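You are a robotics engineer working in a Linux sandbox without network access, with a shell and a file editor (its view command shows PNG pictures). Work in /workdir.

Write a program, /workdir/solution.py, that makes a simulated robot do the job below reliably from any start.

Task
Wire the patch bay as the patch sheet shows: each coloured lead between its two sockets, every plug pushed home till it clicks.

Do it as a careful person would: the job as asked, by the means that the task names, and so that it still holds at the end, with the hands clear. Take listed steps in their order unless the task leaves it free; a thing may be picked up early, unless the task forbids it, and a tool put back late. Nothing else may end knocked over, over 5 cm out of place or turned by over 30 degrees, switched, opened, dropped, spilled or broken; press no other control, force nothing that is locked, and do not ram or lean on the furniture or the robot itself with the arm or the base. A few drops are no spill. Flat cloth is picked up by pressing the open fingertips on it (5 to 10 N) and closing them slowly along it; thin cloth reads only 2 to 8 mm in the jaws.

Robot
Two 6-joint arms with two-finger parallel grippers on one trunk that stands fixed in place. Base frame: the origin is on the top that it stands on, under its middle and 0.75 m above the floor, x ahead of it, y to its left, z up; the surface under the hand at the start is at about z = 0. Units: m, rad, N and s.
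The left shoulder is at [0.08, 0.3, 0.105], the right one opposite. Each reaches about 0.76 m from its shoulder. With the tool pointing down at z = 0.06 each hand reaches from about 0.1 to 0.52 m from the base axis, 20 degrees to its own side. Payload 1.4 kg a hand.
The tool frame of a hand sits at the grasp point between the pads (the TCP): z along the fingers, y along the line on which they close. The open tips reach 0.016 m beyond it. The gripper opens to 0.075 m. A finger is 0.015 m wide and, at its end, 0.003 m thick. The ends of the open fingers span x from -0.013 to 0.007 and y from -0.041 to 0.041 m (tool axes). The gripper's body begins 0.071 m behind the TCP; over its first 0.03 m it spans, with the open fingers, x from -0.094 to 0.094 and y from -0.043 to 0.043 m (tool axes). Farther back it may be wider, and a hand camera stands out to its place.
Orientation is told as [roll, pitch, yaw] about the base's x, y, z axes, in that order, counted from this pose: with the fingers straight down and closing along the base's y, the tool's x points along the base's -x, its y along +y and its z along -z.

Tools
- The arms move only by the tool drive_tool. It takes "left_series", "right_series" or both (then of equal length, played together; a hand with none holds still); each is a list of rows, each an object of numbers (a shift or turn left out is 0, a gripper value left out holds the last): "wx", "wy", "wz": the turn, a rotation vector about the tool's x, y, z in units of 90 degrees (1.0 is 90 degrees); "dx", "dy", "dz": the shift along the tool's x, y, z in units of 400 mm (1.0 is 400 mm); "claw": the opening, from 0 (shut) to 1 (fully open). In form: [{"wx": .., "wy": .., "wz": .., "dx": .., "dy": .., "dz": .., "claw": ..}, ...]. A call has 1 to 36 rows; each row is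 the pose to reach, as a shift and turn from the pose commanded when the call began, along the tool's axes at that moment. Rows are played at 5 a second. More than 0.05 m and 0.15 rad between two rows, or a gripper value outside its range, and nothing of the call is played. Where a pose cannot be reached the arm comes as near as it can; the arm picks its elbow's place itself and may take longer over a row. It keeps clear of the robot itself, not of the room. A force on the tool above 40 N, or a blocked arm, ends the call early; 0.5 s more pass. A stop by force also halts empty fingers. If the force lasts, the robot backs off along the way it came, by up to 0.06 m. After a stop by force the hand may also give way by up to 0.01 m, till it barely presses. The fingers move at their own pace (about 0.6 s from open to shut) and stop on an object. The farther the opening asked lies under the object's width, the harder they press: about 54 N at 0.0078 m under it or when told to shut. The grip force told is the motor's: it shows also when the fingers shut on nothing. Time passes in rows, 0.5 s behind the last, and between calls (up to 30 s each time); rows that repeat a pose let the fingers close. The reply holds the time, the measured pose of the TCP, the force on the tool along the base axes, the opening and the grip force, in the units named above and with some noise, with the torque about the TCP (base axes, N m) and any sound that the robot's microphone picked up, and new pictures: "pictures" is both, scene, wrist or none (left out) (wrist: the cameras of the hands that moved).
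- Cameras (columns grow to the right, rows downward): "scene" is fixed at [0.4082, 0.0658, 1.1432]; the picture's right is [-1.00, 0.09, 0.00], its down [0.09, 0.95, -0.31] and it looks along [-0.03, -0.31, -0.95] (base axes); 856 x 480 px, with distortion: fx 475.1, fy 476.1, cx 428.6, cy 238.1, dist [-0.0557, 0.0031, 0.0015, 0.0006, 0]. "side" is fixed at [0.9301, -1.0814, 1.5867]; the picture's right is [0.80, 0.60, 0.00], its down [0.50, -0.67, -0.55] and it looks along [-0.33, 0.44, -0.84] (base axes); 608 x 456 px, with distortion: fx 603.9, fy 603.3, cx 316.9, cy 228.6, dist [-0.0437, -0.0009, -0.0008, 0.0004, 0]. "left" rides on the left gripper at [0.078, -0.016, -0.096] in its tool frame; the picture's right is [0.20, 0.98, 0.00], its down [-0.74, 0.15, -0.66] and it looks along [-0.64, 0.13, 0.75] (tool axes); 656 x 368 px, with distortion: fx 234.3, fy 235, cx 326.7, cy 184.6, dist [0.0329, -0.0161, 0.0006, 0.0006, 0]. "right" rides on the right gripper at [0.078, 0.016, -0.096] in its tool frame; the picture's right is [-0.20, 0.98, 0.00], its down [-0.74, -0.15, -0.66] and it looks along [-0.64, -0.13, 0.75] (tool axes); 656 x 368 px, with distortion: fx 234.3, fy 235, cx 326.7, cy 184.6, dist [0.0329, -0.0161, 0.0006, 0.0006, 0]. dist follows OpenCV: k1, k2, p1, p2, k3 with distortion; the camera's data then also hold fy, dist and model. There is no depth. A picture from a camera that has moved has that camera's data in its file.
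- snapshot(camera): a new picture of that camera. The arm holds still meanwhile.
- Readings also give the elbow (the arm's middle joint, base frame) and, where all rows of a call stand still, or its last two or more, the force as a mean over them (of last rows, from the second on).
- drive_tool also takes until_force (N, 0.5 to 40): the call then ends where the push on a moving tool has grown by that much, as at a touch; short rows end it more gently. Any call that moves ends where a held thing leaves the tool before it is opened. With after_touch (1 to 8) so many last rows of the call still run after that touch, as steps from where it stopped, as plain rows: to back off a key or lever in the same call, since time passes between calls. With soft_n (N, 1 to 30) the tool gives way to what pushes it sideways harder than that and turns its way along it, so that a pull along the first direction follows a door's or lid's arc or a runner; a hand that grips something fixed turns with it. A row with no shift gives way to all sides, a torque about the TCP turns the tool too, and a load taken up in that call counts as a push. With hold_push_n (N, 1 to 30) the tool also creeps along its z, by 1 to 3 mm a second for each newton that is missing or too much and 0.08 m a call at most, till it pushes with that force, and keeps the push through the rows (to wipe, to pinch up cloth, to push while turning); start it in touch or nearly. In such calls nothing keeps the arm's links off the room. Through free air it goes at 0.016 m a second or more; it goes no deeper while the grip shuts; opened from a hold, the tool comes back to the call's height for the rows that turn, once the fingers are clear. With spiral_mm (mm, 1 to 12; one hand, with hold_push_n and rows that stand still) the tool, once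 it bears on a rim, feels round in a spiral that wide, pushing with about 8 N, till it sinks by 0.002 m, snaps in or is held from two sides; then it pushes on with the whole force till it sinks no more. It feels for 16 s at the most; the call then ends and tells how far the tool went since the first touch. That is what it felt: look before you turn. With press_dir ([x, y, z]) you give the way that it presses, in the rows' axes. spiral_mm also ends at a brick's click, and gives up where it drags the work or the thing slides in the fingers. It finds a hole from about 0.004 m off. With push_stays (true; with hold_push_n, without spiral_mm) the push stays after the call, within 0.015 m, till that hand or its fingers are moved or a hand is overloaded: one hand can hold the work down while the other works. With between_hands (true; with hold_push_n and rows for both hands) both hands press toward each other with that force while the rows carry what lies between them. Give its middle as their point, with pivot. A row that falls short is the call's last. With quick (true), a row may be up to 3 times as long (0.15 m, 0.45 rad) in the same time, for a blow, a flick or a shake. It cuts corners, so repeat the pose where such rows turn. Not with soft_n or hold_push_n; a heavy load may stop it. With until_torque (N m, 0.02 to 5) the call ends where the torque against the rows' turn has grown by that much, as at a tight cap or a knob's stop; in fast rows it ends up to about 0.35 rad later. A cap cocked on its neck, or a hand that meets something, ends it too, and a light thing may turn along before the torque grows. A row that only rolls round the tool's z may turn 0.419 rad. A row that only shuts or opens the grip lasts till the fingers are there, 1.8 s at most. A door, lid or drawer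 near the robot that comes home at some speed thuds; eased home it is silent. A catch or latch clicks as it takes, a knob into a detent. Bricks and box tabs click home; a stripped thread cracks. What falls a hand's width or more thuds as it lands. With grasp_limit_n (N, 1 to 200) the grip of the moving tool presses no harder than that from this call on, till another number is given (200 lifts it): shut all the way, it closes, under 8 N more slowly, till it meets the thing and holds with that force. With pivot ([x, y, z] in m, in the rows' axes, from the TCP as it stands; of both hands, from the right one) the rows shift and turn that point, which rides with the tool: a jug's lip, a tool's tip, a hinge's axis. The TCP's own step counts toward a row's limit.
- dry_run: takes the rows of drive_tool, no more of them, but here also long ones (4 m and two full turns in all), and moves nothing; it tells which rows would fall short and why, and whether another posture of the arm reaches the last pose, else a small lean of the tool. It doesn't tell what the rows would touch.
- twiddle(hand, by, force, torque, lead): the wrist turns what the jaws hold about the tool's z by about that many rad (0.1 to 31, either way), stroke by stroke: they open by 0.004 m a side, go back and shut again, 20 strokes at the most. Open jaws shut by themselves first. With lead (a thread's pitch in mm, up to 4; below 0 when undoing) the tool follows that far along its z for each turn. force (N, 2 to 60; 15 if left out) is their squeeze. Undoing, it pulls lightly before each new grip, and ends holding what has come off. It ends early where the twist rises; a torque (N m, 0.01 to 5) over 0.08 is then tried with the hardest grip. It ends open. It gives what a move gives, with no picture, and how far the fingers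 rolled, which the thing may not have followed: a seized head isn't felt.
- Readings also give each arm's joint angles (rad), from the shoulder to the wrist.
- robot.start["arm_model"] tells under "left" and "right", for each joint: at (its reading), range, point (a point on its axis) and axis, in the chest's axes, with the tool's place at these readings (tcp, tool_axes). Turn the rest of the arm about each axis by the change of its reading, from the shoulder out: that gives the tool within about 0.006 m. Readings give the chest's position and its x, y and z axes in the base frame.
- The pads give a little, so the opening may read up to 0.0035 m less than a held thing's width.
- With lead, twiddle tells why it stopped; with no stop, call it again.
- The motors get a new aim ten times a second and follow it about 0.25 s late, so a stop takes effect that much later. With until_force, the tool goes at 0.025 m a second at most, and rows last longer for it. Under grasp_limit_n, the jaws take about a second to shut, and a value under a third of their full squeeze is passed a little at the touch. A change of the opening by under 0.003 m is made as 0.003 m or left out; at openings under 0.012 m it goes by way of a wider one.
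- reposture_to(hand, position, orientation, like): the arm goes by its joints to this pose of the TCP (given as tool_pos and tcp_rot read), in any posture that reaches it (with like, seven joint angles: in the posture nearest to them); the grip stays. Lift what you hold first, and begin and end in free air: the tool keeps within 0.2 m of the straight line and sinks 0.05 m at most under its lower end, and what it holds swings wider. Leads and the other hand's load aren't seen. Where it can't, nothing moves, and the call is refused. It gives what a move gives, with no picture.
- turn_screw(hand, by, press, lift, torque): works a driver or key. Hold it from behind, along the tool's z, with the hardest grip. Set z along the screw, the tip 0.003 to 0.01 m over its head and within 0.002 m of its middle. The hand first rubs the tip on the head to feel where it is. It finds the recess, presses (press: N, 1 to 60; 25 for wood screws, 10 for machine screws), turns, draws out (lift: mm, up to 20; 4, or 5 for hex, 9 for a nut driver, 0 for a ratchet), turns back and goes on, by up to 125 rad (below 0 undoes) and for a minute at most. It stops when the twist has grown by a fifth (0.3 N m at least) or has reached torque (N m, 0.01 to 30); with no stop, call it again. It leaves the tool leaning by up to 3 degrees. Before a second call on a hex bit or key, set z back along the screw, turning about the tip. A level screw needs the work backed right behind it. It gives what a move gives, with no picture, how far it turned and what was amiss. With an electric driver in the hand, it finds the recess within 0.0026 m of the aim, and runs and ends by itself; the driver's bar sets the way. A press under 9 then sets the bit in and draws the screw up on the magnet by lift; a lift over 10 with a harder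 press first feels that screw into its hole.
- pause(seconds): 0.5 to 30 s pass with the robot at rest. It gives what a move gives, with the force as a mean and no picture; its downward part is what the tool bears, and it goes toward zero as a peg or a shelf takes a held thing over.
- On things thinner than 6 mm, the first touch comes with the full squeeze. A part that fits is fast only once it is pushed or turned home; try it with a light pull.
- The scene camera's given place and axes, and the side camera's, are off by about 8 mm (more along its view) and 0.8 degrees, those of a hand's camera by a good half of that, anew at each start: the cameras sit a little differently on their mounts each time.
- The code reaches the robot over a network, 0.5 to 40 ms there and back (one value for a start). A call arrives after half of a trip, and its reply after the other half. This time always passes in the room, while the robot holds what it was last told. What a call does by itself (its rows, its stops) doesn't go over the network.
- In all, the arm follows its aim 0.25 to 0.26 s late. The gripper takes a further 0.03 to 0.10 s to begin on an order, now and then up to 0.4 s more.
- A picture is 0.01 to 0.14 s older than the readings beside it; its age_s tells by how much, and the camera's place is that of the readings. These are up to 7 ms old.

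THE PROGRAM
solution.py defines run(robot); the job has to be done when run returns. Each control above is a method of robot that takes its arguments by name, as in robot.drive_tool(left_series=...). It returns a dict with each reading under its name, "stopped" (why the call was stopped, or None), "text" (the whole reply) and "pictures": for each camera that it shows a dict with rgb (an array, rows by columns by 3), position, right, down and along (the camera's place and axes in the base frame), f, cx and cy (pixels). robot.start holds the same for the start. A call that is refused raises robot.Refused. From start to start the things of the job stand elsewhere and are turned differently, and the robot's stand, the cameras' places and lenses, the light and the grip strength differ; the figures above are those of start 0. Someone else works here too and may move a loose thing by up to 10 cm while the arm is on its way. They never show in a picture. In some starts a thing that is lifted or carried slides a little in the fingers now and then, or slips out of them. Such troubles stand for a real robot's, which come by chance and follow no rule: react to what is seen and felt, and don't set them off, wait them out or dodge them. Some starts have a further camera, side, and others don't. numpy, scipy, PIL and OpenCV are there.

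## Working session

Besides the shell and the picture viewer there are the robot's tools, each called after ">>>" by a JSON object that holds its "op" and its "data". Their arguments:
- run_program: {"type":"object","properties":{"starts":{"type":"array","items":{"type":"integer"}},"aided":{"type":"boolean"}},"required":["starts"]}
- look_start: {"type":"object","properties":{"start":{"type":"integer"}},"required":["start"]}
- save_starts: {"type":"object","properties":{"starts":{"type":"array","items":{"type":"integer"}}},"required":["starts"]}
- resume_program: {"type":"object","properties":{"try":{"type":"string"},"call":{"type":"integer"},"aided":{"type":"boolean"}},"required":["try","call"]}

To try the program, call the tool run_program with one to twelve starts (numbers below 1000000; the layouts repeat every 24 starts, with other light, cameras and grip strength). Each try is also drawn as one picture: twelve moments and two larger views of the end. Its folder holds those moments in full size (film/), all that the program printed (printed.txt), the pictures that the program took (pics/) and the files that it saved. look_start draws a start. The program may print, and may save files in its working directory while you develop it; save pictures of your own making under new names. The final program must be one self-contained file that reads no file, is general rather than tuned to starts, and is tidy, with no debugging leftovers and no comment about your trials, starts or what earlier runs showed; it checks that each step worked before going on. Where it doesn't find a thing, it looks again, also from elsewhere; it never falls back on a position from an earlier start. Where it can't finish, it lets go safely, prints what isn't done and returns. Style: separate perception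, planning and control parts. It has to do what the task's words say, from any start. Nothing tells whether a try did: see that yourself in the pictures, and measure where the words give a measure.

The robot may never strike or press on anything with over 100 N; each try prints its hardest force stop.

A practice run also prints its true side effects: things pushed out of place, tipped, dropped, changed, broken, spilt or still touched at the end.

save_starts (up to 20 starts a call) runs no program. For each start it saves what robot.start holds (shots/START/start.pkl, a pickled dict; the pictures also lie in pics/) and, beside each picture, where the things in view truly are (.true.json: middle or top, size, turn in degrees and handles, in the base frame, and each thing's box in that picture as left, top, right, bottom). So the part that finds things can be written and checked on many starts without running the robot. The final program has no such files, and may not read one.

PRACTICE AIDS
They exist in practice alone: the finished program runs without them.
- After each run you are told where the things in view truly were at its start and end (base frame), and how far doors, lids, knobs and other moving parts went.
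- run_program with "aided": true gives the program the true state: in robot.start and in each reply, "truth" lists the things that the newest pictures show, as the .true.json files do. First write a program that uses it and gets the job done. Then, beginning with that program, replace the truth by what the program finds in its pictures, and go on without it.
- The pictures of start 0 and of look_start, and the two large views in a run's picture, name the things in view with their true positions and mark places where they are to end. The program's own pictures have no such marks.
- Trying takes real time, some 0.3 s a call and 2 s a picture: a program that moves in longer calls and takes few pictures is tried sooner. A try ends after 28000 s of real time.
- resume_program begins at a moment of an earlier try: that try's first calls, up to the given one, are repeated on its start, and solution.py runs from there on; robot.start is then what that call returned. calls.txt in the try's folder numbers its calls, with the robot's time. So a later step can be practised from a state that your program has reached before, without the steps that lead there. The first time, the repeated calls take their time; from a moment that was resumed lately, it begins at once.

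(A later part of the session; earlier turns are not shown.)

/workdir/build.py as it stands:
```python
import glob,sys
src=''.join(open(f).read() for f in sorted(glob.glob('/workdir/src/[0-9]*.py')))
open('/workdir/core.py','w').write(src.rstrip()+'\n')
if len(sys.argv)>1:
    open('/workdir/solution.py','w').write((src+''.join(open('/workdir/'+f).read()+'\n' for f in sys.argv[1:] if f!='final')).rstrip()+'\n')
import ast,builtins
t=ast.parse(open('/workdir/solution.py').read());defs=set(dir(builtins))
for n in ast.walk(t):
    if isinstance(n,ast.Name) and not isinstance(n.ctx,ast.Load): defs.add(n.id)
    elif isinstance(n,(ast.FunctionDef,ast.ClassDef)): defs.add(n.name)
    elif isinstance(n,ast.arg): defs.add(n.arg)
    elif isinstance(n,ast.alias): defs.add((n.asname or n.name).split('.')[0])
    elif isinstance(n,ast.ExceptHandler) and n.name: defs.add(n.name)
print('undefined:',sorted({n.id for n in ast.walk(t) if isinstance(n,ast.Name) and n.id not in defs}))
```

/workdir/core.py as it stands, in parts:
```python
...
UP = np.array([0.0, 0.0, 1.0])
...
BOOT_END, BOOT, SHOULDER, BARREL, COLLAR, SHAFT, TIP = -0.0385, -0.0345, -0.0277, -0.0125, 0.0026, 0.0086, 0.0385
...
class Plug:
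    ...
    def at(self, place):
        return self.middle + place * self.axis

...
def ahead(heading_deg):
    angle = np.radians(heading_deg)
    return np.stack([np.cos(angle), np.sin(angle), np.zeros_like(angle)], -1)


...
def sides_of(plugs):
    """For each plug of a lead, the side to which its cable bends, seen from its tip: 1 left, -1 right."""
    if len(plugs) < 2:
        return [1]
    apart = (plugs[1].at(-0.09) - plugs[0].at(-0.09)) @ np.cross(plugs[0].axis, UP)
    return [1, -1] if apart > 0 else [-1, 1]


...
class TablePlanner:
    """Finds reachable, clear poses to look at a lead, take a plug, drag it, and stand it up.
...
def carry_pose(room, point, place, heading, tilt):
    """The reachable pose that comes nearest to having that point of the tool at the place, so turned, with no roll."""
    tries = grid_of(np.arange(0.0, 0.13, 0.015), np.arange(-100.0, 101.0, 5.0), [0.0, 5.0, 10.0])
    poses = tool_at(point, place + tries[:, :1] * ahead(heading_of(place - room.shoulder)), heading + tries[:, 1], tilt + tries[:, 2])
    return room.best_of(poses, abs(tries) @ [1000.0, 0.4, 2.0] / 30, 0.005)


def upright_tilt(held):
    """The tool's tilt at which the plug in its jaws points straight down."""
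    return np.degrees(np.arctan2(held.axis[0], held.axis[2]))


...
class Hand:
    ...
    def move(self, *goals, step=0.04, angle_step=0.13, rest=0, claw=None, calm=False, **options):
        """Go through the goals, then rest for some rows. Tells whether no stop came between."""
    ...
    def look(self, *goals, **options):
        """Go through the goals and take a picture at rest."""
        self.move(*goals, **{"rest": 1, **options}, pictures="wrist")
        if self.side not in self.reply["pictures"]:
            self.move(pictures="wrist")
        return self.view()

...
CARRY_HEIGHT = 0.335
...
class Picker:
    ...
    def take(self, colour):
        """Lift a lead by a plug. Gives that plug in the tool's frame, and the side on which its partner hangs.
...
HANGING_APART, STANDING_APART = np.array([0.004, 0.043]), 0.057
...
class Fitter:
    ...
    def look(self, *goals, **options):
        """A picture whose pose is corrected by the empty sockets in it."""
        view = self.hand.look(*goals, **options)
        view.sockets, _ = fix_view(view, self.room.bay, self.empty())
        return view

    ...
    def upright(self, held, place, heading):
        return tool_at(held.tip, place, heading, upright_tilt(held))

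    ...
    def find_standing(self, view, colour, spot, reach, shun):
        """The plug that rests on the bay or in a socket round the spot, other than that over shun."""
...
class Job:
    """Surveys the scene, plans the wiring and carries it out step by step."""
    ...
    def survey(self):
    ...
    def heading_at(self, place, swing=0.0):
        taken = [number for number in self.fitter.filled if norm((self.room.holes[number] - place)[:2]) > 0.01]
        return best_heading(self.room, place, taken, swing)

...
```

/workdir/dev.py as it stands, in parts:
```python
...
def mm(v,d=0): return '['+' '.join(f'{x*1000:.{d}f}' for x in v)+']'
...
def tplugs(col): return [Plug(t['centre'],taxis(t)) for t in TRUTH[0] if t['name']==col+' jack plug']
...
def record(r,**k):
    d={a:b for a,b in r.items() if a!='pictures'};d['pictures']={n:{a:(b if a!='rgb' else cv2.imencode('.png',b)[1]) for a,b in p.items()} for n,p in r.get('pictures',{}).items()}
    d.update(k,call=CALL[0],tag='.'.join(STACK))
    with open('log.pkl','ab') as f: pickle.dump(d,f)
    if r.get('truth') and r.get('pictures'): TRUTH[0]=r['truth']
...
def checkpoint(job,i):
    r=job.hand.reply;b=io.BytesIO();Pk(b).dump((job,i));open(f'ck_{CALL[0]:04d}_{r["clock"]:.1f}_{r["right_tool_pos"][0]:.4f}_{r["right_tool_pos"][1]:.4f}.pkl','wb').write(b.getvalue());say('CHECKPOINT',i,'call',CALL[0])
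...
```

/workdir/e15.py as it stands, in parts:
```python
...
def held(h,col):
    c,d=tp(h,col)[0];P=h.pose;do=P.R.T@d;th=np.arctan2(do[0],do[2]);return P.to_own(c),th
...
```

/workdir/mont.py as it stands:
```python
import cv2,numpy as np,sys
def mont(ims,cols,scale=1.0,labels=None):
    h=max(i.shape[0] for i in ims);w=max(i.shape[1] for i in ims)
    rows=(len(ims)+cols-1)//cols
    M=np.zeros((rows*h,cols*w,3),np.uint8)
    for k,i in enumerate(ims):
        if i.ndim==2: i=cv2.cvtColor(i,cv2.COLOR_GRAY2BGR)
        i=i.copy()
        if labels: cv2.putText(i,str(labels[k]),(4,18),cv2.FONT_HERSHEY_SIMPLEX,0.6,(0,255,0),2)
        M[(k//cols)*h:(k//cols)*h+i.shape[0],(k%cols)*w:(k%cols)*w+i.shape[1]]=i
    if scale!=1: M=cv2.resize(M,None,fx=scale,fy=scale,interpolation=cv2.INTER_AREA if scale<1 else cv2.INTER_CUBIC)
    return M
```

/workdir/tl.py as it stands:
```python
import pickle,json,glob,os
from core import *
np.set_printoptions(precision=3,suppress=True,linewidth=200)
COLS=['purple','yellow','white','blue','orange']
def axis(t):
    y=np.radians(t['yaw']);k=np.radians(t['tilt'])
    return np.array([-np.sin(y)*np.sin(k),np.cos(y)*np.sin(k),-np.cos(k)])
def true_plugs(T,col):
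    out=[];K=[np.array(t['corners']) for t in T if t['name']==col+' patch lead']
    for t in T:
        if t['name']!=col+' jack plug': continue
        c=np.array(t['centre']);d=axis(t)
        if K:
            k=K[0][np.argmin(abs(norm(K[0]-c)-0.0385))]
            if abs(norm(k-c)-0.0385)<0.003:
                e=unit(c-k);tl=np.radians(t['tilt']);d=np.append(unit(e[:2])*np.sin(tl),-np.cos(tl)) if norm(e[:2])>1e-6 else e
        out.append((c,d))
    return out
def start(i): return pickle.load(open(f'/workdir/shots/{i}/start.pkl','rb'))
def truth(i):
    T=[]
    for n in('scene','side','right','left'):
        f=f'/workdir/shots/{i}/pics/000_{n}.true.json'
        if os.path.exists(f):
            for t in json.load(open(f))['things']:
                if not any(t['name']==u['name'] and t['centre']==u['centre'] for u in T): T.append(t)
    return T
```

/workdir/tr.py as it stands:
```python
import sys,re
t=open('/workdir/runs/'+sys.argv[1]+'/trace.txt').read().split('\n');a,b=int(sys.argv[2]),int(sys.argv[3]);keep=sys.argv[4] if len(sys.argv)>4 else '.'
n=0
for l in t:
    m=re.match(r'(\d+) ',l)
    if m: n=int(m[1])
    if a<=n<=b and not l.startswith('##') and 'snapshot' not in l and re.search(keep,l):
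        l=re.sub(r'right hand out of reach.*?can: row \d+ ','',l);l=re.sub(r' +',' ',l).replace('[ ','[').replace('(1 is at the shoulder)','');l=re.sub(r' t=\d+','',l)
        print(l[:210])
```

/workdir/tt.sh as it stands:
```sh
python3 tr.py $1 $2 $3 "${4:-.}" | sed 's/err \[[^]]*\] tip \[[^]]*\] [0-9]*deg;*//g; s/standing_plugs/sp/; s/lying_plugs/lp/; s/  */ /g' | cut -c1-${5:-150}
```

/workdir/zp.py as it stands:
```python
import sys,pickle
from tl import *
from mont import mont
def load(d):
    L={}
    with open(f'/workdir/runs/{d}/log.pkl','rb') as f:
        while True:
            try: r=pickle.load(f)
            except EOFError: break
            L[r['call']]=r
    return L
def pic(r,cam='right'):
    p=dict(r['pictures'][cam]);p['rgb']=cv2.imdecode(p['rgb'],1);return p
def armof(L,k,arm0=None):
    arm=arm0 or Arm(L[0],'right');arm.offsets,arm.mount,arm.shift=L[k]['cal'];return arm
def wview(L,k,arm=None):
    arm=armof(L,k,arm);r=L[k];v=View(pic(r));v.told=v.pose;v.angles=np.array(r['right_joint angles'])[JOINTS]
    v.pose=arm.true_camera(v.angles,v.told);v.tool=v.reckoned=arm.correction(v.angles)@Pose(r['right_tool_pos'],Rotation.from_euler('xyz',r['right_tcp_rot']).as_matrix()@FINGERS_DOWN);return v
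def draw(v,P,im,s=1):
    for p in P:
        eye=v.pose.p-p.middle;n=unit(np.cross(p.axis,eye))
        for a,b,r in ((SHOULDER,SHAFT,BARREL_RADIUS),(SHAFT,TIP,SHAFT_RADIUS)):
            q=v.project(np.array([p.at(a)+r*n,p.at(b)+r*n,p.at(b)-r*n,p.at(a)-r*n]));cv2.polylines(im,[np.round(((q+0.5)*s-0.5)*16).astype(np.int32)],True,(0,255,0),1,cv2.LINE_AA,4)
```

View /workdir/v/b.png

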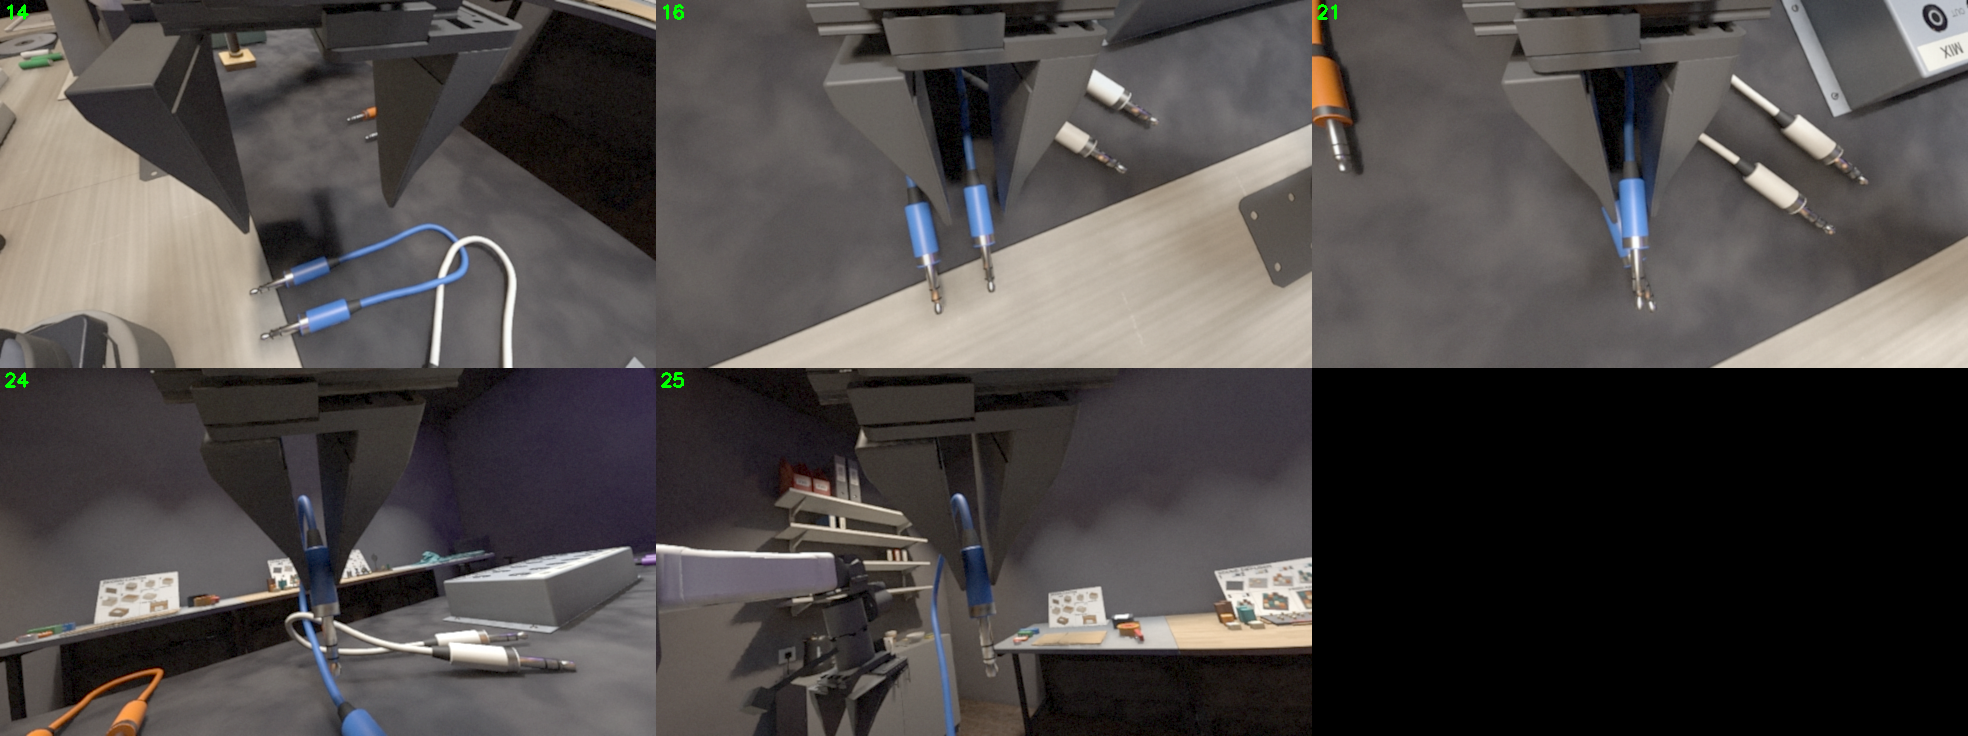

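```bash
cd /workdir && sh tt.sh 044_start2419 31 130 'sp |hanging|< take_up|Setback|< step_back|< seat |lay_down p|land p' 150 | head -60; echo; sh tt.sh 044_start43 11 130 'sp |hanging|< take_up|Setback|< step_back|< seat |lay_down p|land p' 150 | head -60
```

```text
 < seat P([270.4 -397.0 64.9] [0.01 0. -1. ] 0.98)
 < step_back P([344.6 -414.6 77.6] [-0.32 0.38 -0.87] 0.90)
 < take_upright None
 < take_upright None
 < take_upright P([8.4 -0.0 17.3] [0.79 -0. 0.61] 0.00)
 grasp G([177 4 7] -0.015 0.007 37/-22)
 grasp G([181 -2 7] -0.015 0.0 38/-22)
 hanging 0 T:[215 -133 287]/30 [161 -120 369]/2 [70 -39 86]

 grasp G([157 -17 7] -0.015 0.0 -11/-34)
 grasp G([155 -19 7] -0.015 0.0 -11/-34)
 hanging 1 T:[250 45 371]/2 [242 73 239]/17 [117 31 102]
 grasp G([317 21 7] -0.015 0.0 -28/-34)
 grasp G([317 20 7] -0.015 0.0 -28/-34)
 hanging -1 T:[348 31 283]/34 [304 48 370]/1 [70 -34 89]
 grasp G([322 -59 7] -0.015 0.0 18/-10)
 grasp G([324 -69 7] -0.015 -0.0035 9/-10)
 hanging -1 T:[375 -3 292]/36 [341 24 370]/12 [65 -34 79]
```

```bash
cd /workdir && sh tt.sh 044_start2419 31 130 'standing_pl|hanging|< take_up|< step_back|< seat |lay_down t|land t' 150 | head -50; echo; sh tt.sh 044_start43 11 130 'standing_pl|hanging|< take_up|< step_back|< seat |lay_down t|land t' 150 | head -60; tail -n 3 runs/044_start2419/printed.txt runs/044_start43/printed.txt | cut -c1-400
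```

```text
 < seat P([270.4 -397.0 64.9] [0.01 0. -1. ] 0.98)
 sp blue [345 -415 78]/29 0.90 T:[270 -398 67]/1 [338 -410 78]/32
 sp blue [345 -415 78]/30 0.90 [367 -433 81]/18 0.86 T:[270 -398 67]/1 [338 -410 78]/32
 < step_back P([344.6 -414.6 77.6] [-0.32 0.38 -0.87] 0.90)
 sp blue [346 -416 74]/40 0.54 [351 -408 81]/23 0.47 T:[272 -398 67]/2 [329 -317 53]/82
 sp blue [286 -377 80]/19 0.83 [284 -375 73]/45 0.72 T:[272 -398 67]/2 [329 -317 53]/82
 < take_upright None
 sp blue [353 -443 76]/39 0.53 [353 -431 77]/34 0.49 T:[272 -398 67]/2 [329 -317 53]/82
 sp blue [283 -381 82]/13 0.86 [279 -386 69]/52 0.73 T:[272 -398 67]/2 [329 -317 53]/82
 < take_upright None
 < take_upright P([8.4 -0.0 17.3] [0.79 -0. 0.61] 0.00)
46 set_in.land p=[285 -389 383] -28/51/-1 e=[-1 0 -3] w=12.8 
47 set_in.land p=[279 -385 133] -38/52/-0 e=[-1 0 1] w=12.8 
48 set_in.land p=[273 -399 110] -38/52/0 e=[-0 0 1] w=12.8 
 sp blue [337 -405 76]/36 1.12 [304 -383 77]/30 0.86 T:[272 -397 99]/1 [334 -403 77]/36
49 set_in.land p=[276 -410 192] -38/52/-0 e=[-1 0 -3] w=12.8 
50 set_in.land p=[276 -409 131] -38/52/-0 e=[-1 1 1] w=12.8 
51 set_in.land p=[272 -399 108] -38/52/-0 e=[-1 -0 1] w=12.8 
 sp blue [301 -356 72]/46 0.78 [266 -390 81]/13 0.49 T:[270 -398 97]/1 [328 -366 63]/63
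 sp blue [327 -370 64]/62 1.15 [322 -372 70]/49 0.88 T:[270 -398 97]/1 [328 -366 63]/63
53 bring.lay_down p=[164 -39 219] 40/52/-0 e=[-1 -0 -1] w=12.8 
54 bring.lay_down p=[227 -19 28] 40/-15/-1 e=[-0 1 2] w=12.8 
 hanging 0 T:[215 -133 287]/30 [161 -120 369]/2 [70 -39 86]
76 set_in.land p=[299 -361 387] -43/61/-1 e=[-1 1 -2] w=12.7 
77 set_in.land p=[301 -362 136] -44/61/-0 e=[1 1 1] w=12.7 
78 set_in.land p=[313 -355 113] -43/61/-0 e=[0 0 1] w=12.7 
 sp blue [326 -376 83]/8 0.60 [307 -357 80]/22 0.56 T:[360 -387 39]/55 [310 -353 97]/2
 sp blue [343 -465 69]/53 0.62 [323 -395 62]/67 0.62 T:[360 -387 39]/55 [310 -353 97]/2
80 set_in.land p=[299 -362 390] -44/62/-0 e=[0 1 0] w=12.7 
81 set_in.land p=[299 -362 135] -44/62/-0 e=[-0 1 -1] w=12.7 
82 set_in.land p=[310 -355 112] -43/62/-0 e=[-1 1 0] w=12.7 
 sp blue [287 -401 73]/44 1.03 [278 -385 76]/38 0.66 T:[289 -404 72]/38 [307 -353 96]/1
83 set_in.land p=[262 -352 198] -44/63/-0 e=[-1 1 -2] w=12.7 
84 set_in.land p=[262 -351 136] -44/64/0 e=[0 1 0] w=12.7 
85 set_in.land p=[310 -356 114] -44/64/0 e=[-1 0 1] w=12.7 
 sp blue [256 -399 77]/31 1.05 T:[258 -403 75]/25 [307 -352 98]/1
87 bring.lay_down p=[279 -93 223] 1/62/-1 e=[-0 2 -2] w=12.7 
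88 bring.lay_down p=[342 -69 28] 0/-5/-0 e=[-2 1 0] w=12.7 

 hanging 1 T:[250 45 371]/2 [242 73 239]/17 [117 31 102]
26 set_in.land p=[279 -388 387] -39/56/-1 e=[-4 1 -4] w=12.7 
27 set_in.land p=[279 -386 135] -44/56/0 e=[-2 0 -1] w=12.7 
28 set_in.land p=[272 -398 113] -44/57/-0 e=[-2 1 0] w=12.7 
 sp blue [331 -393 77]/31 1.10 T:[271 -396 96]/2 [328 -392 78]/32
29 set_in.land p=[288 -407 197] -44/56/-0 e=[-1 1 -4] w=12.7 
30 set_in.land p=[288 -408 137] -44/56/-0 e=[-1 -0 1] w=12.7 
31 set_in.land p=[274 -399 114] -44/56/0 e=[-1 -0 0] w=12.7 
 sp blue [319 -378 74]/36 0.76 [300 -364 79]/26 0.71 T:[272 -398 96]/1 [322 -377 69]/49
 sp blue [325 -379 67]/50 1.04 [320 -378 75]/38 0.78 T:[272 -398 96]/1 [322 -377 69]/49
32 set_in.land p=[304 -444 197] -44/55/-1 e=[-1 1 -4] w=12.7 
33 set_in.land p=[304 -445 136] -44/55/-0 e=[-1 -0 0] w=12.7 
34 set_in.land p=[273 -399 114] -44/55/-0 e=[-1 1 1] w=12.7 
 sp blue [322 -370 72]/28 1.18 [314 -366 78]/22 0.89 T:[271 -397 97]/0 [319 -369 73]/32
36 bring.lay_down p=[287 -0 222] 21/55/-1 e=[1 -0 -4] w=12.7 
37 bring.lay_down p=[340 -47 30] -20/-12/-0 e=[-0 0 1] w=12.7 
 hanging -1 T:[348 31 283]/34 [304 48 370]/1 [70 -34 89]
52 set_in.land p=[288 -358 387] -34/57/-0 e=[-2 -1 -2] w=12.7 
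53 set_in.land p=[296 -360 136] -43/57/-0 e=[-0 1 1] w=12.7 
54 set_in.land p=[309 -353 112] -44/57/-0 e=[-0 1 0] w=12.7 
 sp blue [288 -398 72]/43 0.96 [284 -390 75]/40 0.88 T:[289 -406 72]/39 [310 -354 96]/1
 sp blue [289 -403 72]/38 1.12 T:[289 -406 72]/39 [310 -354 96]/1
55 set_in.land p=[264 -367 197] -44/58/0 e=[-1 2 -3] w=12.7 
56 set_in.land p=[264 -368 134] -44/58/0 e=[-0 1 -0] w=12.7 
57 set_in.land p=[308 -352 112] -44/58/0 e=[-1 1 -0] w=12.7 
 sp blue [321 -374 79]/27 0.66 T:[354 -402 44]/57 [310 -353 96]/1
 sp blue [313 -373 66]/59 0.61 [305 -358 68]/54 0.55 T:[354 -402 44]/57 [310 -353 96]/1
59 set_in.land p=[289 -355 388] -34/58/0 e=[-0 1 -2] w=12.7 
60 set_in.land p=[295 -359 135] -44/58/0 e=[-1 1 -0] w=12.7 
61 set_in.land p=[307 -352 112] -44/58/0 e=[-1 -0 -0] w=12.7 
 sp blue [292 -404 73]/35 1.14 [288 -398 76]/39 0.96 T:[291 -405 73]/34 [308 -354 96]/1
62 set_in.land p=[266 -370 196] -44/58/-0 e=[-1 1 -4] w=12.7 
63 set_in.land p=[266 -370 135] -44/59/0 e=[-1 1 -0] w=12.7 
64 set_in.land p=[307 -351 111] -44/59/-0 e=[-1 1 -1] w=12.7 
 sp blue [321 -374 79]/24 0.52 [310 -369 80]/29 0.40 T:[288 -433 32]/42 [309 -352 95]/1
 sp blue [264 -395 61]/69 0.65 [338 -397 83]/17 0.58 T:[288 -433 32]/42 [309 -352 95]/1
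66 bring.lay_down p=[257 -97 223] 10/58/-0 e=[-0 0 -2] w=12.7 
67 bring.lay_down p=[319 -61 33] 10/-9/-0 e=[-0 -1 0] w=12.7 
 hanging -1 T:[375 -3 292]/36 [341 24 370]/12 [65 -34 79]
96 set_in.land p=[280 -351 385] -24/53/-0 e=[-0 1 -4] w=12.7 
97 set_in.land p=[297 -360 134] -44/49/-0 e=[-1 1 -0] w=12.7 
98 set_in.land p=[309 -353 111] -44/48/-0 e=[-1 1 -0] w=12.7 
 sp blue [325 -378 79]/28 0.74 T:[355 -389 44]/59 [310 -353 96]/2
 sp blue [350 -404 78]/35 0.72 [325 -378 79]/30 0.71 T:[355 -389 44]/59 [310 -353 96]/2
100 set_in.land p=[273 -349 386] -14/52/0 e=[-0 2 -2] w=12.7 
101 set_in.land p=[299 -360 133] -44/47/-0 e=[0 1 -1] w=12.7 
102 set_in.land p=[311 -355 111] -44/47/-0 e=[-1 -0 1] w=12.7 
 sp blue [327 -382 78]/32 0.77 [293 -354 77]/36 0.50 T:[331 -401 55]/58 [311 -355 97]/1
 sp blue [323 -380 61]/69 0.88 [346 -402 80]/25 0.71 T:[331 -401 55]/58 [311 -355 97]/1
103 set_in.land p=[274 -404 194] -44/48/0 e=[1 1 -4] w=12.7 
104 set_in.land p=[272 -404 132] -44/48/0 e=[-2 1 -2] w=12.7 
105 set_in.land p=[310 -352 110] -44/48/0 e=[-1 1 0] w=12.7 
 sp blue [327 -383 77]/34 0.65 [323 -376 81]/16 0.60 T:[310 -436 29]/43 [310 -353 95]/1
 sp blue [346 -401 79]/29 0.75 [325 -372 79]/31 0.70 T:[310 -436 29]/43 [310 -353 95]/1
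107 bring.lay_down p=[203 -96 224] 20/47/-0 e=[-1 1 -0] w=12.7 
108 bring.lay_down p=[257 -51 30] 20/-20/-0 e=[-0 0 -0] w=12.7 
==> runs/044_start2419/printed.txt <==
56 Setback: the blue lead would not stand on the bay ; bbl 120 ; 90 Setback: the blue lead would not stand on the bay ; bbl 201 ; 112 Setback: the blue lead was not found on the table ; bbl 238 ; left ['yellow', 'orange', 'purple', 'blue', 'white']
cpu 20

==> runs/044_start43/printed.txt <==
39 Setback: the blue lead would not stand on the bay ; bbl 88 ; 69 Setback: the blue lead would not stand on the bay ; bbl 158 ; 110 Setback: the blue lead would not stand on the bay ; bbl 248 ; left ['yellow', 'orange', 'purple', 'blue', 'white']
cpu 22
```

```bash
cd /workdir && for d in 036_start19 038_start43 039_start43; do grep -m2 "hanging" runs/$d/trace.txt | cut -c1-120; done; cat src/32_clutter.py; sed -n '/def find_lead/,/^    def [a-z_]*(self.*):$/p' src/75_scout.py | head -60
cat > e27.py <<'E'
_gr=TablePlanner.grasp
def _g2(self,holds,*a,**k):
    if len(holds)>1 and not JOB[0].fitter.filled and not JOB[0].picker.tried:
        S=sides_of(a[0]);holds=[(p,pl,h+(200 if S[a[0].index(p)]>0 else 0)) for p,pl,h in holds]
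    return _gr(self,holds,*a,**k)
TablePlanner.grasp=_g2
LAST=1
E
python3 build.py dev.py e24.py e27.py
```

```text
     hanging 1  T:[188 109 369]/1 [177 132 245]/19 [105 23 103]
     hanging 1  T:[246 62 370]/4 [232 112 240]/10 [105 49 112]
class Clutter:
    """A map of where leads of other colours than one lie on the table."""

    CELL = 0.002

    def __init__(self, colour, centre):
        self.colours = [other for other in HUES if other != colour]
        self.grid = plane_grid(0.22, 0.58, self.CELL) + centre * [1, 1, 0] + 0.004 * UP
        self.taken = np.zeros(self.grid.shape[:2], bool)
        self.distances = np.ones(self.grid.shape[:2], np.float32)

    def update(self, view, own_plugs, reach):
        """Take over what the view shows within reach of its camera."""
        pixels = view.project(self.grid)
        shown = (sample_image(view.open, pixels) > 0.99) & (norm(self.grid - view.pose.p) < reach)
        logs = cv2.GaussianBlur(sample_image(view.logs, pixels), (0, 0), 0.5)

        def standing_out(image):
            image = np.where(shown, image, 9.0).astype(np.float32)
            return cv2.morphologyEx(image, cv2.MORPH_TOPHAT, cv2.getStructuringElement(cv2.MORPH_ELLIPSE, (11, 11)))
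        bright = ramp(standing_out(logs.max(axis=-1)), 0.3, 0.7)
        not_metal = np.all([np.ones_like(shown)] + [plug.gaps(self.grid, COLLAR) > 0.009 for plug in own_plugs], axis=0)
        matches = [colour_match(logs, colour) * bright * (True if HUES[colour] else not_metal) for colour in self.colours]
        self.taken = np.where(shown, np.max(matches, axis=0) > 0.45, self.taken)
        count, labels, stats, _ = cv2.connectedComponentsWithStats(self.taken.astype(np.uint8))
        self.taken &= stats[labels, cv2.CC_STAT_AREA] >= 12
        self.distances = cv2.distanceTransform((~self.taken).astype(np.uint8), cv2.DIST_L2, 3) * self.CELL

    def gaps(self, points):
        """How far points on the table are from the nearest of these leads."""
        cells = np.round((points - self.grid[0, 0])[..., :2] / self.CELL).astype(int)
        cells = np.clip(cells, 0, np.array(self.taken.shape) - 1)
        return self.distances[cells[..., 0], cells[..., 1]]


    def find_lead(self, room, planner, colour, hints=()):
        """The plugs of a lead that lies on the table, from close by, and a map of the other leads."""
        clutter, places = self.spot_lead(room, colour)
        targets = [*hints, *places] + [room.bay.p * [1, 1, 0] + [x, y, 0] for x, y in self.TABLE_LOOKS]
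        found, looked = [], []
        while targets and not (len(found) > 1 and found[0].score > 0.82 and found[1].score > 0.8):
            target = targets.pop(0)
            if any(norm(target - place) < 0.035 for place in looked):
                continue
            looked.append(target)
            plugs = self.look_for_plugs(room, planner, colour, target, clutter)
            found = plugs if len(plugs) == 2 and plugs[1].score > 0.85 else distinct(found + plugs, 0.022)
            targets = [plug.at(GRIP_PLACE) for plug in plugs] + targets
            if found and found[0].score > 0.82:
                place, aside = found[0].at(GRIP_PLACE), np.cross(found[0].axis, UP)
                targets = [plug.at(GRIP_PLACE) for plug in found[1::-1]] + [place + 0.1 * aside, place - 0.1 * aside]
        if not found or found[0].score < 0.82:
            raise Trouble(f"the {colour} lead was not found on the table")
        return [plug for plug in found[:2] if plug.score > 0.75 * found[0].score], clutter

    def spot_lead(self, room, colour):
undefined: []
```

>>> {"op": "run_program", "data": {"starts": [43,2419,3019], "aided": true}}

```text
start 43: the program ran to its end; ended at 112 s after 60 calls; force stops 0; side effects: none; picture: runs/049_start43/film.png
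truly, at the start (base frame, m): purple patch lead middle [0.33, -0.591, 0.004]; purple jack plug middle [0.233, -0.615, 0.007], turned 93.0 degrees; purple jack plug middle [0.23, -0.567, 0.007], turned 93.0 degrees; yellow patch lead middle [0.413, -0.507, 0.004]; yellow jack plug middle [0.323, -0.554, 0.007], turned 104.0 degrees; yellow jack plug middle [0.311, -0.507, 0.007], turned 104.0 degrees; white patch lead middle [0.266, -0.058, 0.006]; white jack plug middle [0.198, -0.138, 0.007], turned 128.0 degrees; white jack plug middle [0.174, -0.099, 0.007], turned 128.0 degrees; blue patch lead middle [0.241, -0.01, 0.006]; blue jack plug middle [0.142, -0.014, 0.007], turned 79.0 degrees; blue jack plug middle [0.143, 0.021, 0.007], turned 84.0 degrees; orange patch lead middle [0.434, 0.179, 0.004]; orange jack plug middle [0.335, 0.153, 0.007], turned 91.0 degrees; orange jack plug middle [0.334, 0.201, 0.007], turned 91.0 degrees; burnt valve middle [0.2, 0.48, 0.044], turned 90.0 degrees
truly, at the end (base frame, m): purple patch lead middle [0.33, -0.591, 0.004]; purple jack plug middle [0.233, -0.615, 0.007], turned 93.0 degrees; purple jack plug middle [0.23, -0.567, 0.007], turned 93.0 degrees; yellow patch lead middle [0.413, -0.507, 0.004]; yellow jack plug middle [0.323, -0.554, 0.007], turned 104.0 degrees; yellow jack plug middle [0.311, -0.507, 0.007], turned 104.0 degrees; white patch lead middle [0.233, 0.067, 0.008]; white jack plug middle [0.225, -0.03, 0.007], turned 4.0 degrees; white jack plug middle [0.192, -0.019, 0.008], turned -34.0 degrees; blue patch lead middle [0.382, -0.113, 0.005]; blue jack plug middle [0.275, -0.1, 0.007], turned 68.0 degrees; blue jack plug middle [0.309, -0.064, 0.008], turned 91.0 degrees; orange patch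 lead middle [0.434, 0.179, 0.004]; orange jack plug middle [0.335, 0.153, 0.007], turned 91.0 degrees; orange jack plug middle [0.334, 0.201, 0.007], turned 91.0 degrees; burnt valve middle [0.2, 0.48, 0.044], turned 90.0 degrees
56 Setback: the blue lead would not stand on the bay ; bbl 110 ; left ['yellow', 'orange', 'purple', 'blue', 'white']
cpu 8

start 2419: the program ran to its end; ended at 112 s after 66 calls; force stops 0; side effects: none; picture: runs/049_start2419/film.png
truly, at the start (base frame, m): purple patch lead middle [0.33, -0.591, 0.004]; purple jack plug middle [0.233, -0.615, 0.007], turned 93.0 degrees; purple jack plug middle [0.23, -0.567, 0.007], turned 93.0 degrees; yellow patch lead middle [0.413, -0.507, 0.004]; yellow jack plug middle [0.323, -0.554, 0.007], turned 104.0 degrees; yellow jack plug middle [0.311, -0.507, 0.007], turned 104.0 degrees; white patch lead middle [0.266, -0.058, 0.006]; white jack plug middle [0.198, -0.138, 0.007], turned 128.0 degrees; white jack plug middle [0.174, -0.099, 0.007], turned 128.0 degrees; blue patch lead middle [0.241, -0.01, 0.006]; blue jack plug middle [0.142, -0.014, 0.007], turned 79.0 degrees; blue jack plug middle [0.143, 0.021, 0.007], turned 84.0 degrees; orange patch lead middle [0.434, 0.179, 0.004]; orange jack plug middle [0.335, 0.153, 0.007], turned 91.0 degrees; orange jack plug middle [0.334, 0.201, 0.007], turned 91.0 degrees; burnt valve middle [0.2, 0.48, 0.044], turned 90.0 degrees
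truly, at the end (base frame, m): purple patch lead middle [0.33, -0.591, 0.004]; purple jack plug middle [0.233, -0.615, 0.007], turned 93.0 degrees; purple jack plug middle [0.23, -0.567, 0.007], turned 93.0 degrees; yellow patch lead middle [0.413, -0.507, 0.004]; yellow jack plug middle [0.323, -0.554, 0.007], turned 104.0 degrees; yellow jack plug middle [0.311, -0.507, 0.007], turned 104.0 degrees; white patch lead middle [0.204, 0.038, 0.009]; white jack plug middle [0.2, -0.06, 0.008], turned 7.0 degrees; white jack plug middle [0.173, -0.051, 0.008], turned -28.0 degrees; blue patch lead middle [0.302, -0.389, 0.161]; blue jack plug middle [0.271, -0.398, 0.066], turned 76.0 degrees; blue jack plug middle [0.309, -0.354, 0.065], turned 37.0 degrees; orange patch lead middle [0.434, 0.179, 0.004]; orange jack plug middle [0.335, 0.153, 0.007], turned 91.0 degrees; orange jack plug middle [0.334, 0.201, 0.007], turned 91.0 degrees; thumb nut middle [0.248, 0.604, 0.134], turned 90.0 degrees
bbl 107 ; left ['yellow', 'orange', 'purple', 'blue', 'white']
cpu 7

start 3019: the program ran to its end; ended at 104 s after 50 calls; force stops 0; side effects: none; picture: runs/049_start3019/film.png
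truly, at the start (base frame, m): purple patch lead middle [0.33, -0.591, 0.004]; purple jack plug middle [0.233, -0.615, 0.007], turned 93.0 degrees; purple jack plug middle [0.23, -0.567, 0.007], turned 93.0 degrees; yellow patch lead middle [0.413, -0.507, 0.004]; yellow jack plug middle [0.323, -0.554, 0.007], turned 104.0 degrees; yellow jack plug middle [0.311, -0.507, 0.007], turned 104.0 degrees; white patch lead middle [0.266, -0.058, 0.006]; white jack plug middle [0.198, -0.138, 0.007], turned 128.0 degrees; white jack plug middle [0.174, -0.099, 0.007], turned 128.0 degrees; blue patch lead middle [0.241, -0.01, 0.006]; blue jack plug middle [0.142, -0.014, 0.007], turned 79.0 degrees; blue jack plug middle [0.143, 0.021, 0.007], turned 84.0 degrees; orange patch lead middle [0.434, 0.179, 0.004]; orange jack plug middle [0.335, 0.153, 0.007], turned 91.0 degrees; orange jack plug middle [0.334, 0.201, 0.007], turned 91.0 degrees; burnt valve middle [0.2, 0.48, 0.044], turned 90.0 degrees
truly, at the end (base frame, m): purple patch lead middle [0.33, -0.591, 0.004]; purple jack plug middle [0.233, -0.615, 0.007], turned 93.0 degrees; purple jack plug middle [0.23, -0.567, 0.007], turned 93.0 degrees; yellow patch lead middle [0.413, -0.507, 0.004]; yellow jack plug middle [0.323, -0.554, 0.007], turned 104.0 degrees; yellow jack plug middle [0.311, -0.507, 0.007], turned 104.0 degrees; white patch lead middle [0.228, 0.06, 0.008]; white jack plug middle [0.212, -0.037, 0.007], turned -1.0 degrees; white jack plug middle [0.186, -0.024, 0.009], turned -36.0 degrees; blue patch lead middle [0.382, -0.128, 0.005]; blue jack plug middle [0.275, -0.098, 0.007], turned 61.0 degrees; blue jack plug middle [0.322, -0.065, 0.007], turned 81.0 degrees; orange patch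 lead middle [0.434, 0.179, 0.004]; orange jack plug middle [0.335, 0.153, 0.007], turned 91.0 degrees; orange jack plug middle [0.334, 0.201, 0.007], turned 91.0 degrees; burnt valve middle [0.2, 0.48, 0.044], turned 90.0 degrees
46 Setback: the blue lead would not stand on the bay ; bbl 102 ; left ['yellow', 'orange', 'purple', 'blue', 'white']
cpu 6
```

```bash
cd /workdir && for s in 43 2419 3019; do sh tt.sh 049_start$s 11 130 'standing_pl|hanging|< take_up|< seat |drag t|stand_up t|lying_p' 150 | tail -n +4 | head -16; echo; done; python3 - <<'E'
from zp import *
ims=[]
for d in ('049_start43','049_start2419','049_start3019'):
    L=load(d);ks=[k for k in L if L[k]['tag'].endswith(('stand_up','hoist','swivel')) and 'right' in L[k].get('pictures',{})][-3:]
    for k in ks:
        im=pic(L[k],'right')['rgb'][...,::-1][::-1,::-1];ims.append(((255*(im/255.)**0.6).astype(np.uint8),d[9:]+':'+str(k)))
cv2.imwrite('v/b.png',mont([a for a,b in ims],3,1,[b for a,b in ims]))
E
```

```text
 lp blue [142 -15 7]/90 1.02 [143 19 7]/90 0.99 T:[142 -14 7]/88 [143 21 7]/90
 lp blue [143 20 7]/90 0.99 T:[142 -14 7]/88 [143 21 7]/90
19 stand_up.drag p=[202 89 11] -10/-33/-0 e=[3 -1 2] w=12.7 
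 lp blue [185 100 7]/90 0.89 T:[146 -8 7]/90 [186 101 7]/91
24 take.stand_up p=[206 120 81] -10/55/-0 e=[-1 -0 -1] w=12.7 
 hanging -1 T:[251 83 245]/11 [205 123 368]/4 [128 -54 76]
 sp blue [271 -416 81]/20 1.19 T:[271 -416 81]/24 [308 -357 97]/4
 sp blue [266 -420 82]/7 1.16 T:[266 -421 82]/18 [308 -356 97]/3
 < seat P([308.6 -354.3 66.0] [0.01 0. -1. ] 1.03)
 sp blue [277 -448 76]/38 0.51 [274 -438 78]/31 0.50 T:[210 -383 23]/56 [309 -355 66]/0
 sp blue [305 -351 75]/38 0.69 [299 -344 72]/47 0.69 T:[210 -383 23]/56 [309 -355 66]/0
 sp blue [279 -465 80]/26 0.53 [276 -450 81]/23 0.50 T:[210 -383 23]/56 [309 -355 66]/0
 sp blue [302 -346 70]/49 0.66 [293 -333 72]/41 0.66 T:[210 -383 23]/56 [309 -355 66]/0
 < take_upright P([9.3 -0.0 18.4] [0.79 -0. 0.61] 0.00)
 sp blue [268 -395 80]/18 1.04 T:[270 -405 76]/12 [309 -353 96]/0
 sp blue [272 -409 79]/23 1.15 T:[271 -404 79]/29 [309 -352 99]/2

 lp blue [144 20 7]/90 1.02 [142 -16 7]/90 1.00 T:[142 -14 7]/88 [143 21 7]/90
 lp blue [143 20 7]/90 1.03 T:[142 -14 7]/88 [143 21 7]/90
19 stand_up.drag p=[181 90 11] -10/-33/-0 e=[2 -1 2] w=12.8 
 lp blue [167 98 7]/90 0.97 T:[139 -10 7]/88 [167 99 7]/90
24 take.stand_up p=[208 101 81] -10/55/-0 e=[-0 -0 -2] w=12.8 
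 hanging -1 T:[275 84 244]/8 [209 104 370]/2 [108 -62 108]
 sp blue [282 -416 80]/22 1.19 T:[283 -415 80]/25 [306 -357 97]/2
 sp blue [280 -416 81]/17 1.16 T:[281 -414 81]/22 [307 -353 97]/0
 < seat P([308.5 -353.6 65.2] [-0. -0. -1.] 1.02)
 sp blue [278 -411 75]/19 1.13 T:[278 -408 75]/21 [309 -354 65]/1
 sp blue [269 -400 82]/14 1.00 [272 -403 76]/29 0.95 T:[278 -408 75]/21 [309 -354 65]/1
 sp blue [275 -406 76]/18 1.11 T:[278 -408 75]/21 [309 -354 65]/1
 sp blue [268 -400 82]/13 1.01 [275 -406 76]/32 0.98 T:[278 -408 75]/21 [309 -354 65]/1
 < take_upright None
 sp blue [277 -408 75]/22 1.01 [270 -402 83]/5 0.85 T:[278 -408 75]/21 [309 -354 65]/1
 < take_upright P([11.7 0.0 13.3] [0.86 0. 0.52] 0.00)

 lp blue [140 -15 7]/90 1.09 [141 20 7]/90 1.02 T:[142 -14 7]/88 [143 21 7]/90
 lp blue [142 20 7]/90 1.08 T:[142 -14 7]/88 [143 21 7]/90
19 stand_up.drag p=[199 89 11] -10/-33/-0 e=[1 -2 2] w=12.9 
 lp blue [185 98 7]/90 0.91 T:[146 -9 7]/90 [186 99 7]/90
24 take.stand_up p=[206 120 82] -11/55/1 e=[0 1 -0] w=12.2 
 hanging -1 T:[256 81 247]/11 [210 123 369]/8 [125 -52 72]
 sp blue [257 -415 82]/16 1.26 T:[257 -414 82]/19 [306 -358 96]/8
 sp blue [258 -413 81]/20 1.23 T:[259 -412 81]/23 [306 -359 96]/8
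 sp blue [249 -424 82]/17 1.26 T:[250 -424 82]/18 [306 -357 96]/8
 sp blue [254 -416 81]/20 1.26 T:[255 -415 82]/20 [305 -357 96]/7
 sp blue [255 -421 81]/16 1.27 T:[255 -419 82]/19 [305 -356 96]/7
```

View /workdir/v/b.png

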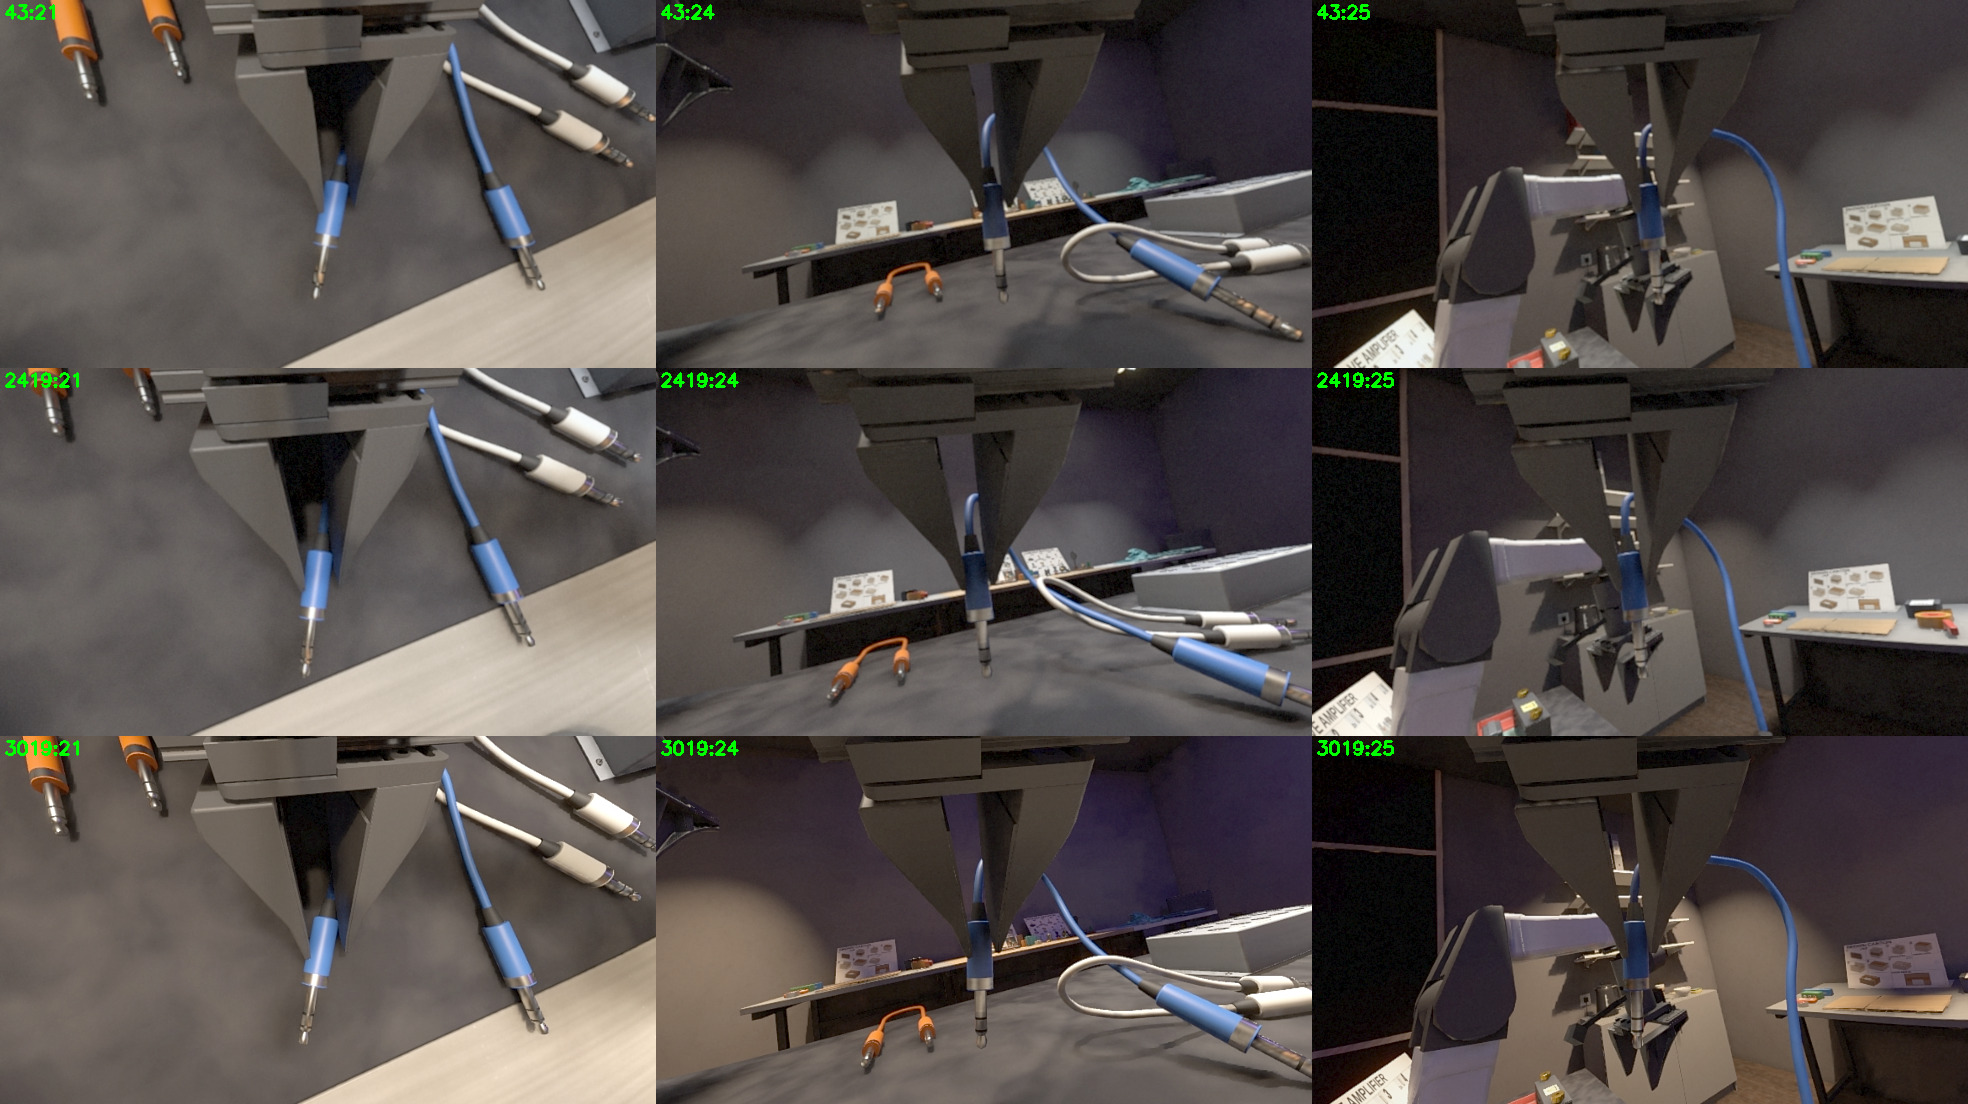

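```bash
cd /workdir && cat > e28.py <<'E'
def main(robot):
    job=JOB[0]=Job(robot);record(robot.start);job.survey();F=job.fitter;hand=job.hand;room=job.room
    colour='blue';held,side=job.picker.take(colour);hand.move();checkpoint(job,0)
    anchor,beside=(0,7)[::side];hole=room.holes[beside];heading=job.heading_at(room.holes[anchor]);axes=ahead(heading+np.array([0,90*side]))
    place=hole-HANGING_APART@axes
    hand.move(carry_pose(room,held.tip,place*[1,1,0]+CARRY_HEIGHT*UP,heading,upright_tilt(held)),step=0.03,calm=True)
    for attempt in range(7):
        hand.move(carry_pose(room,held.tip,place+0.16*UP,heading,upright_tilt(held)),step=0.02,calm=True,rest=3,pictures='scene')
        T=sorted(tplugs(colour),key=lambda t:t.middle[2]);hang=f'hang {mm(T[0].middle-T[1].middle)}/{T[0].lean:.0f} at {mm(T[0].middle-hole)}' if len(T)==2 else ''
        view=F.look(F.upright(held,place+0.04*UP,heading),step=0.02,calm=True)
        free=F.find_standing(view,colour,hole,0.035,place)
        _print(mm(place-hole),hang,'|',f'tip {mm(free.tip-hole)} boot {mm(free.at(BOOT_END)-free.tip)} {free.lean:.0f}' if free else None,[mm(t.middle-hole)+f'/{t.lean:.0f}' for t in sorted(tplugs(colour),key=lambda t:t.middle[2])[:1]])
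        if free: place=place+(hole-free.tip)*[1,1,0]
E
python3 build.py dev.py e28.py
```

```text
undefined: []
```

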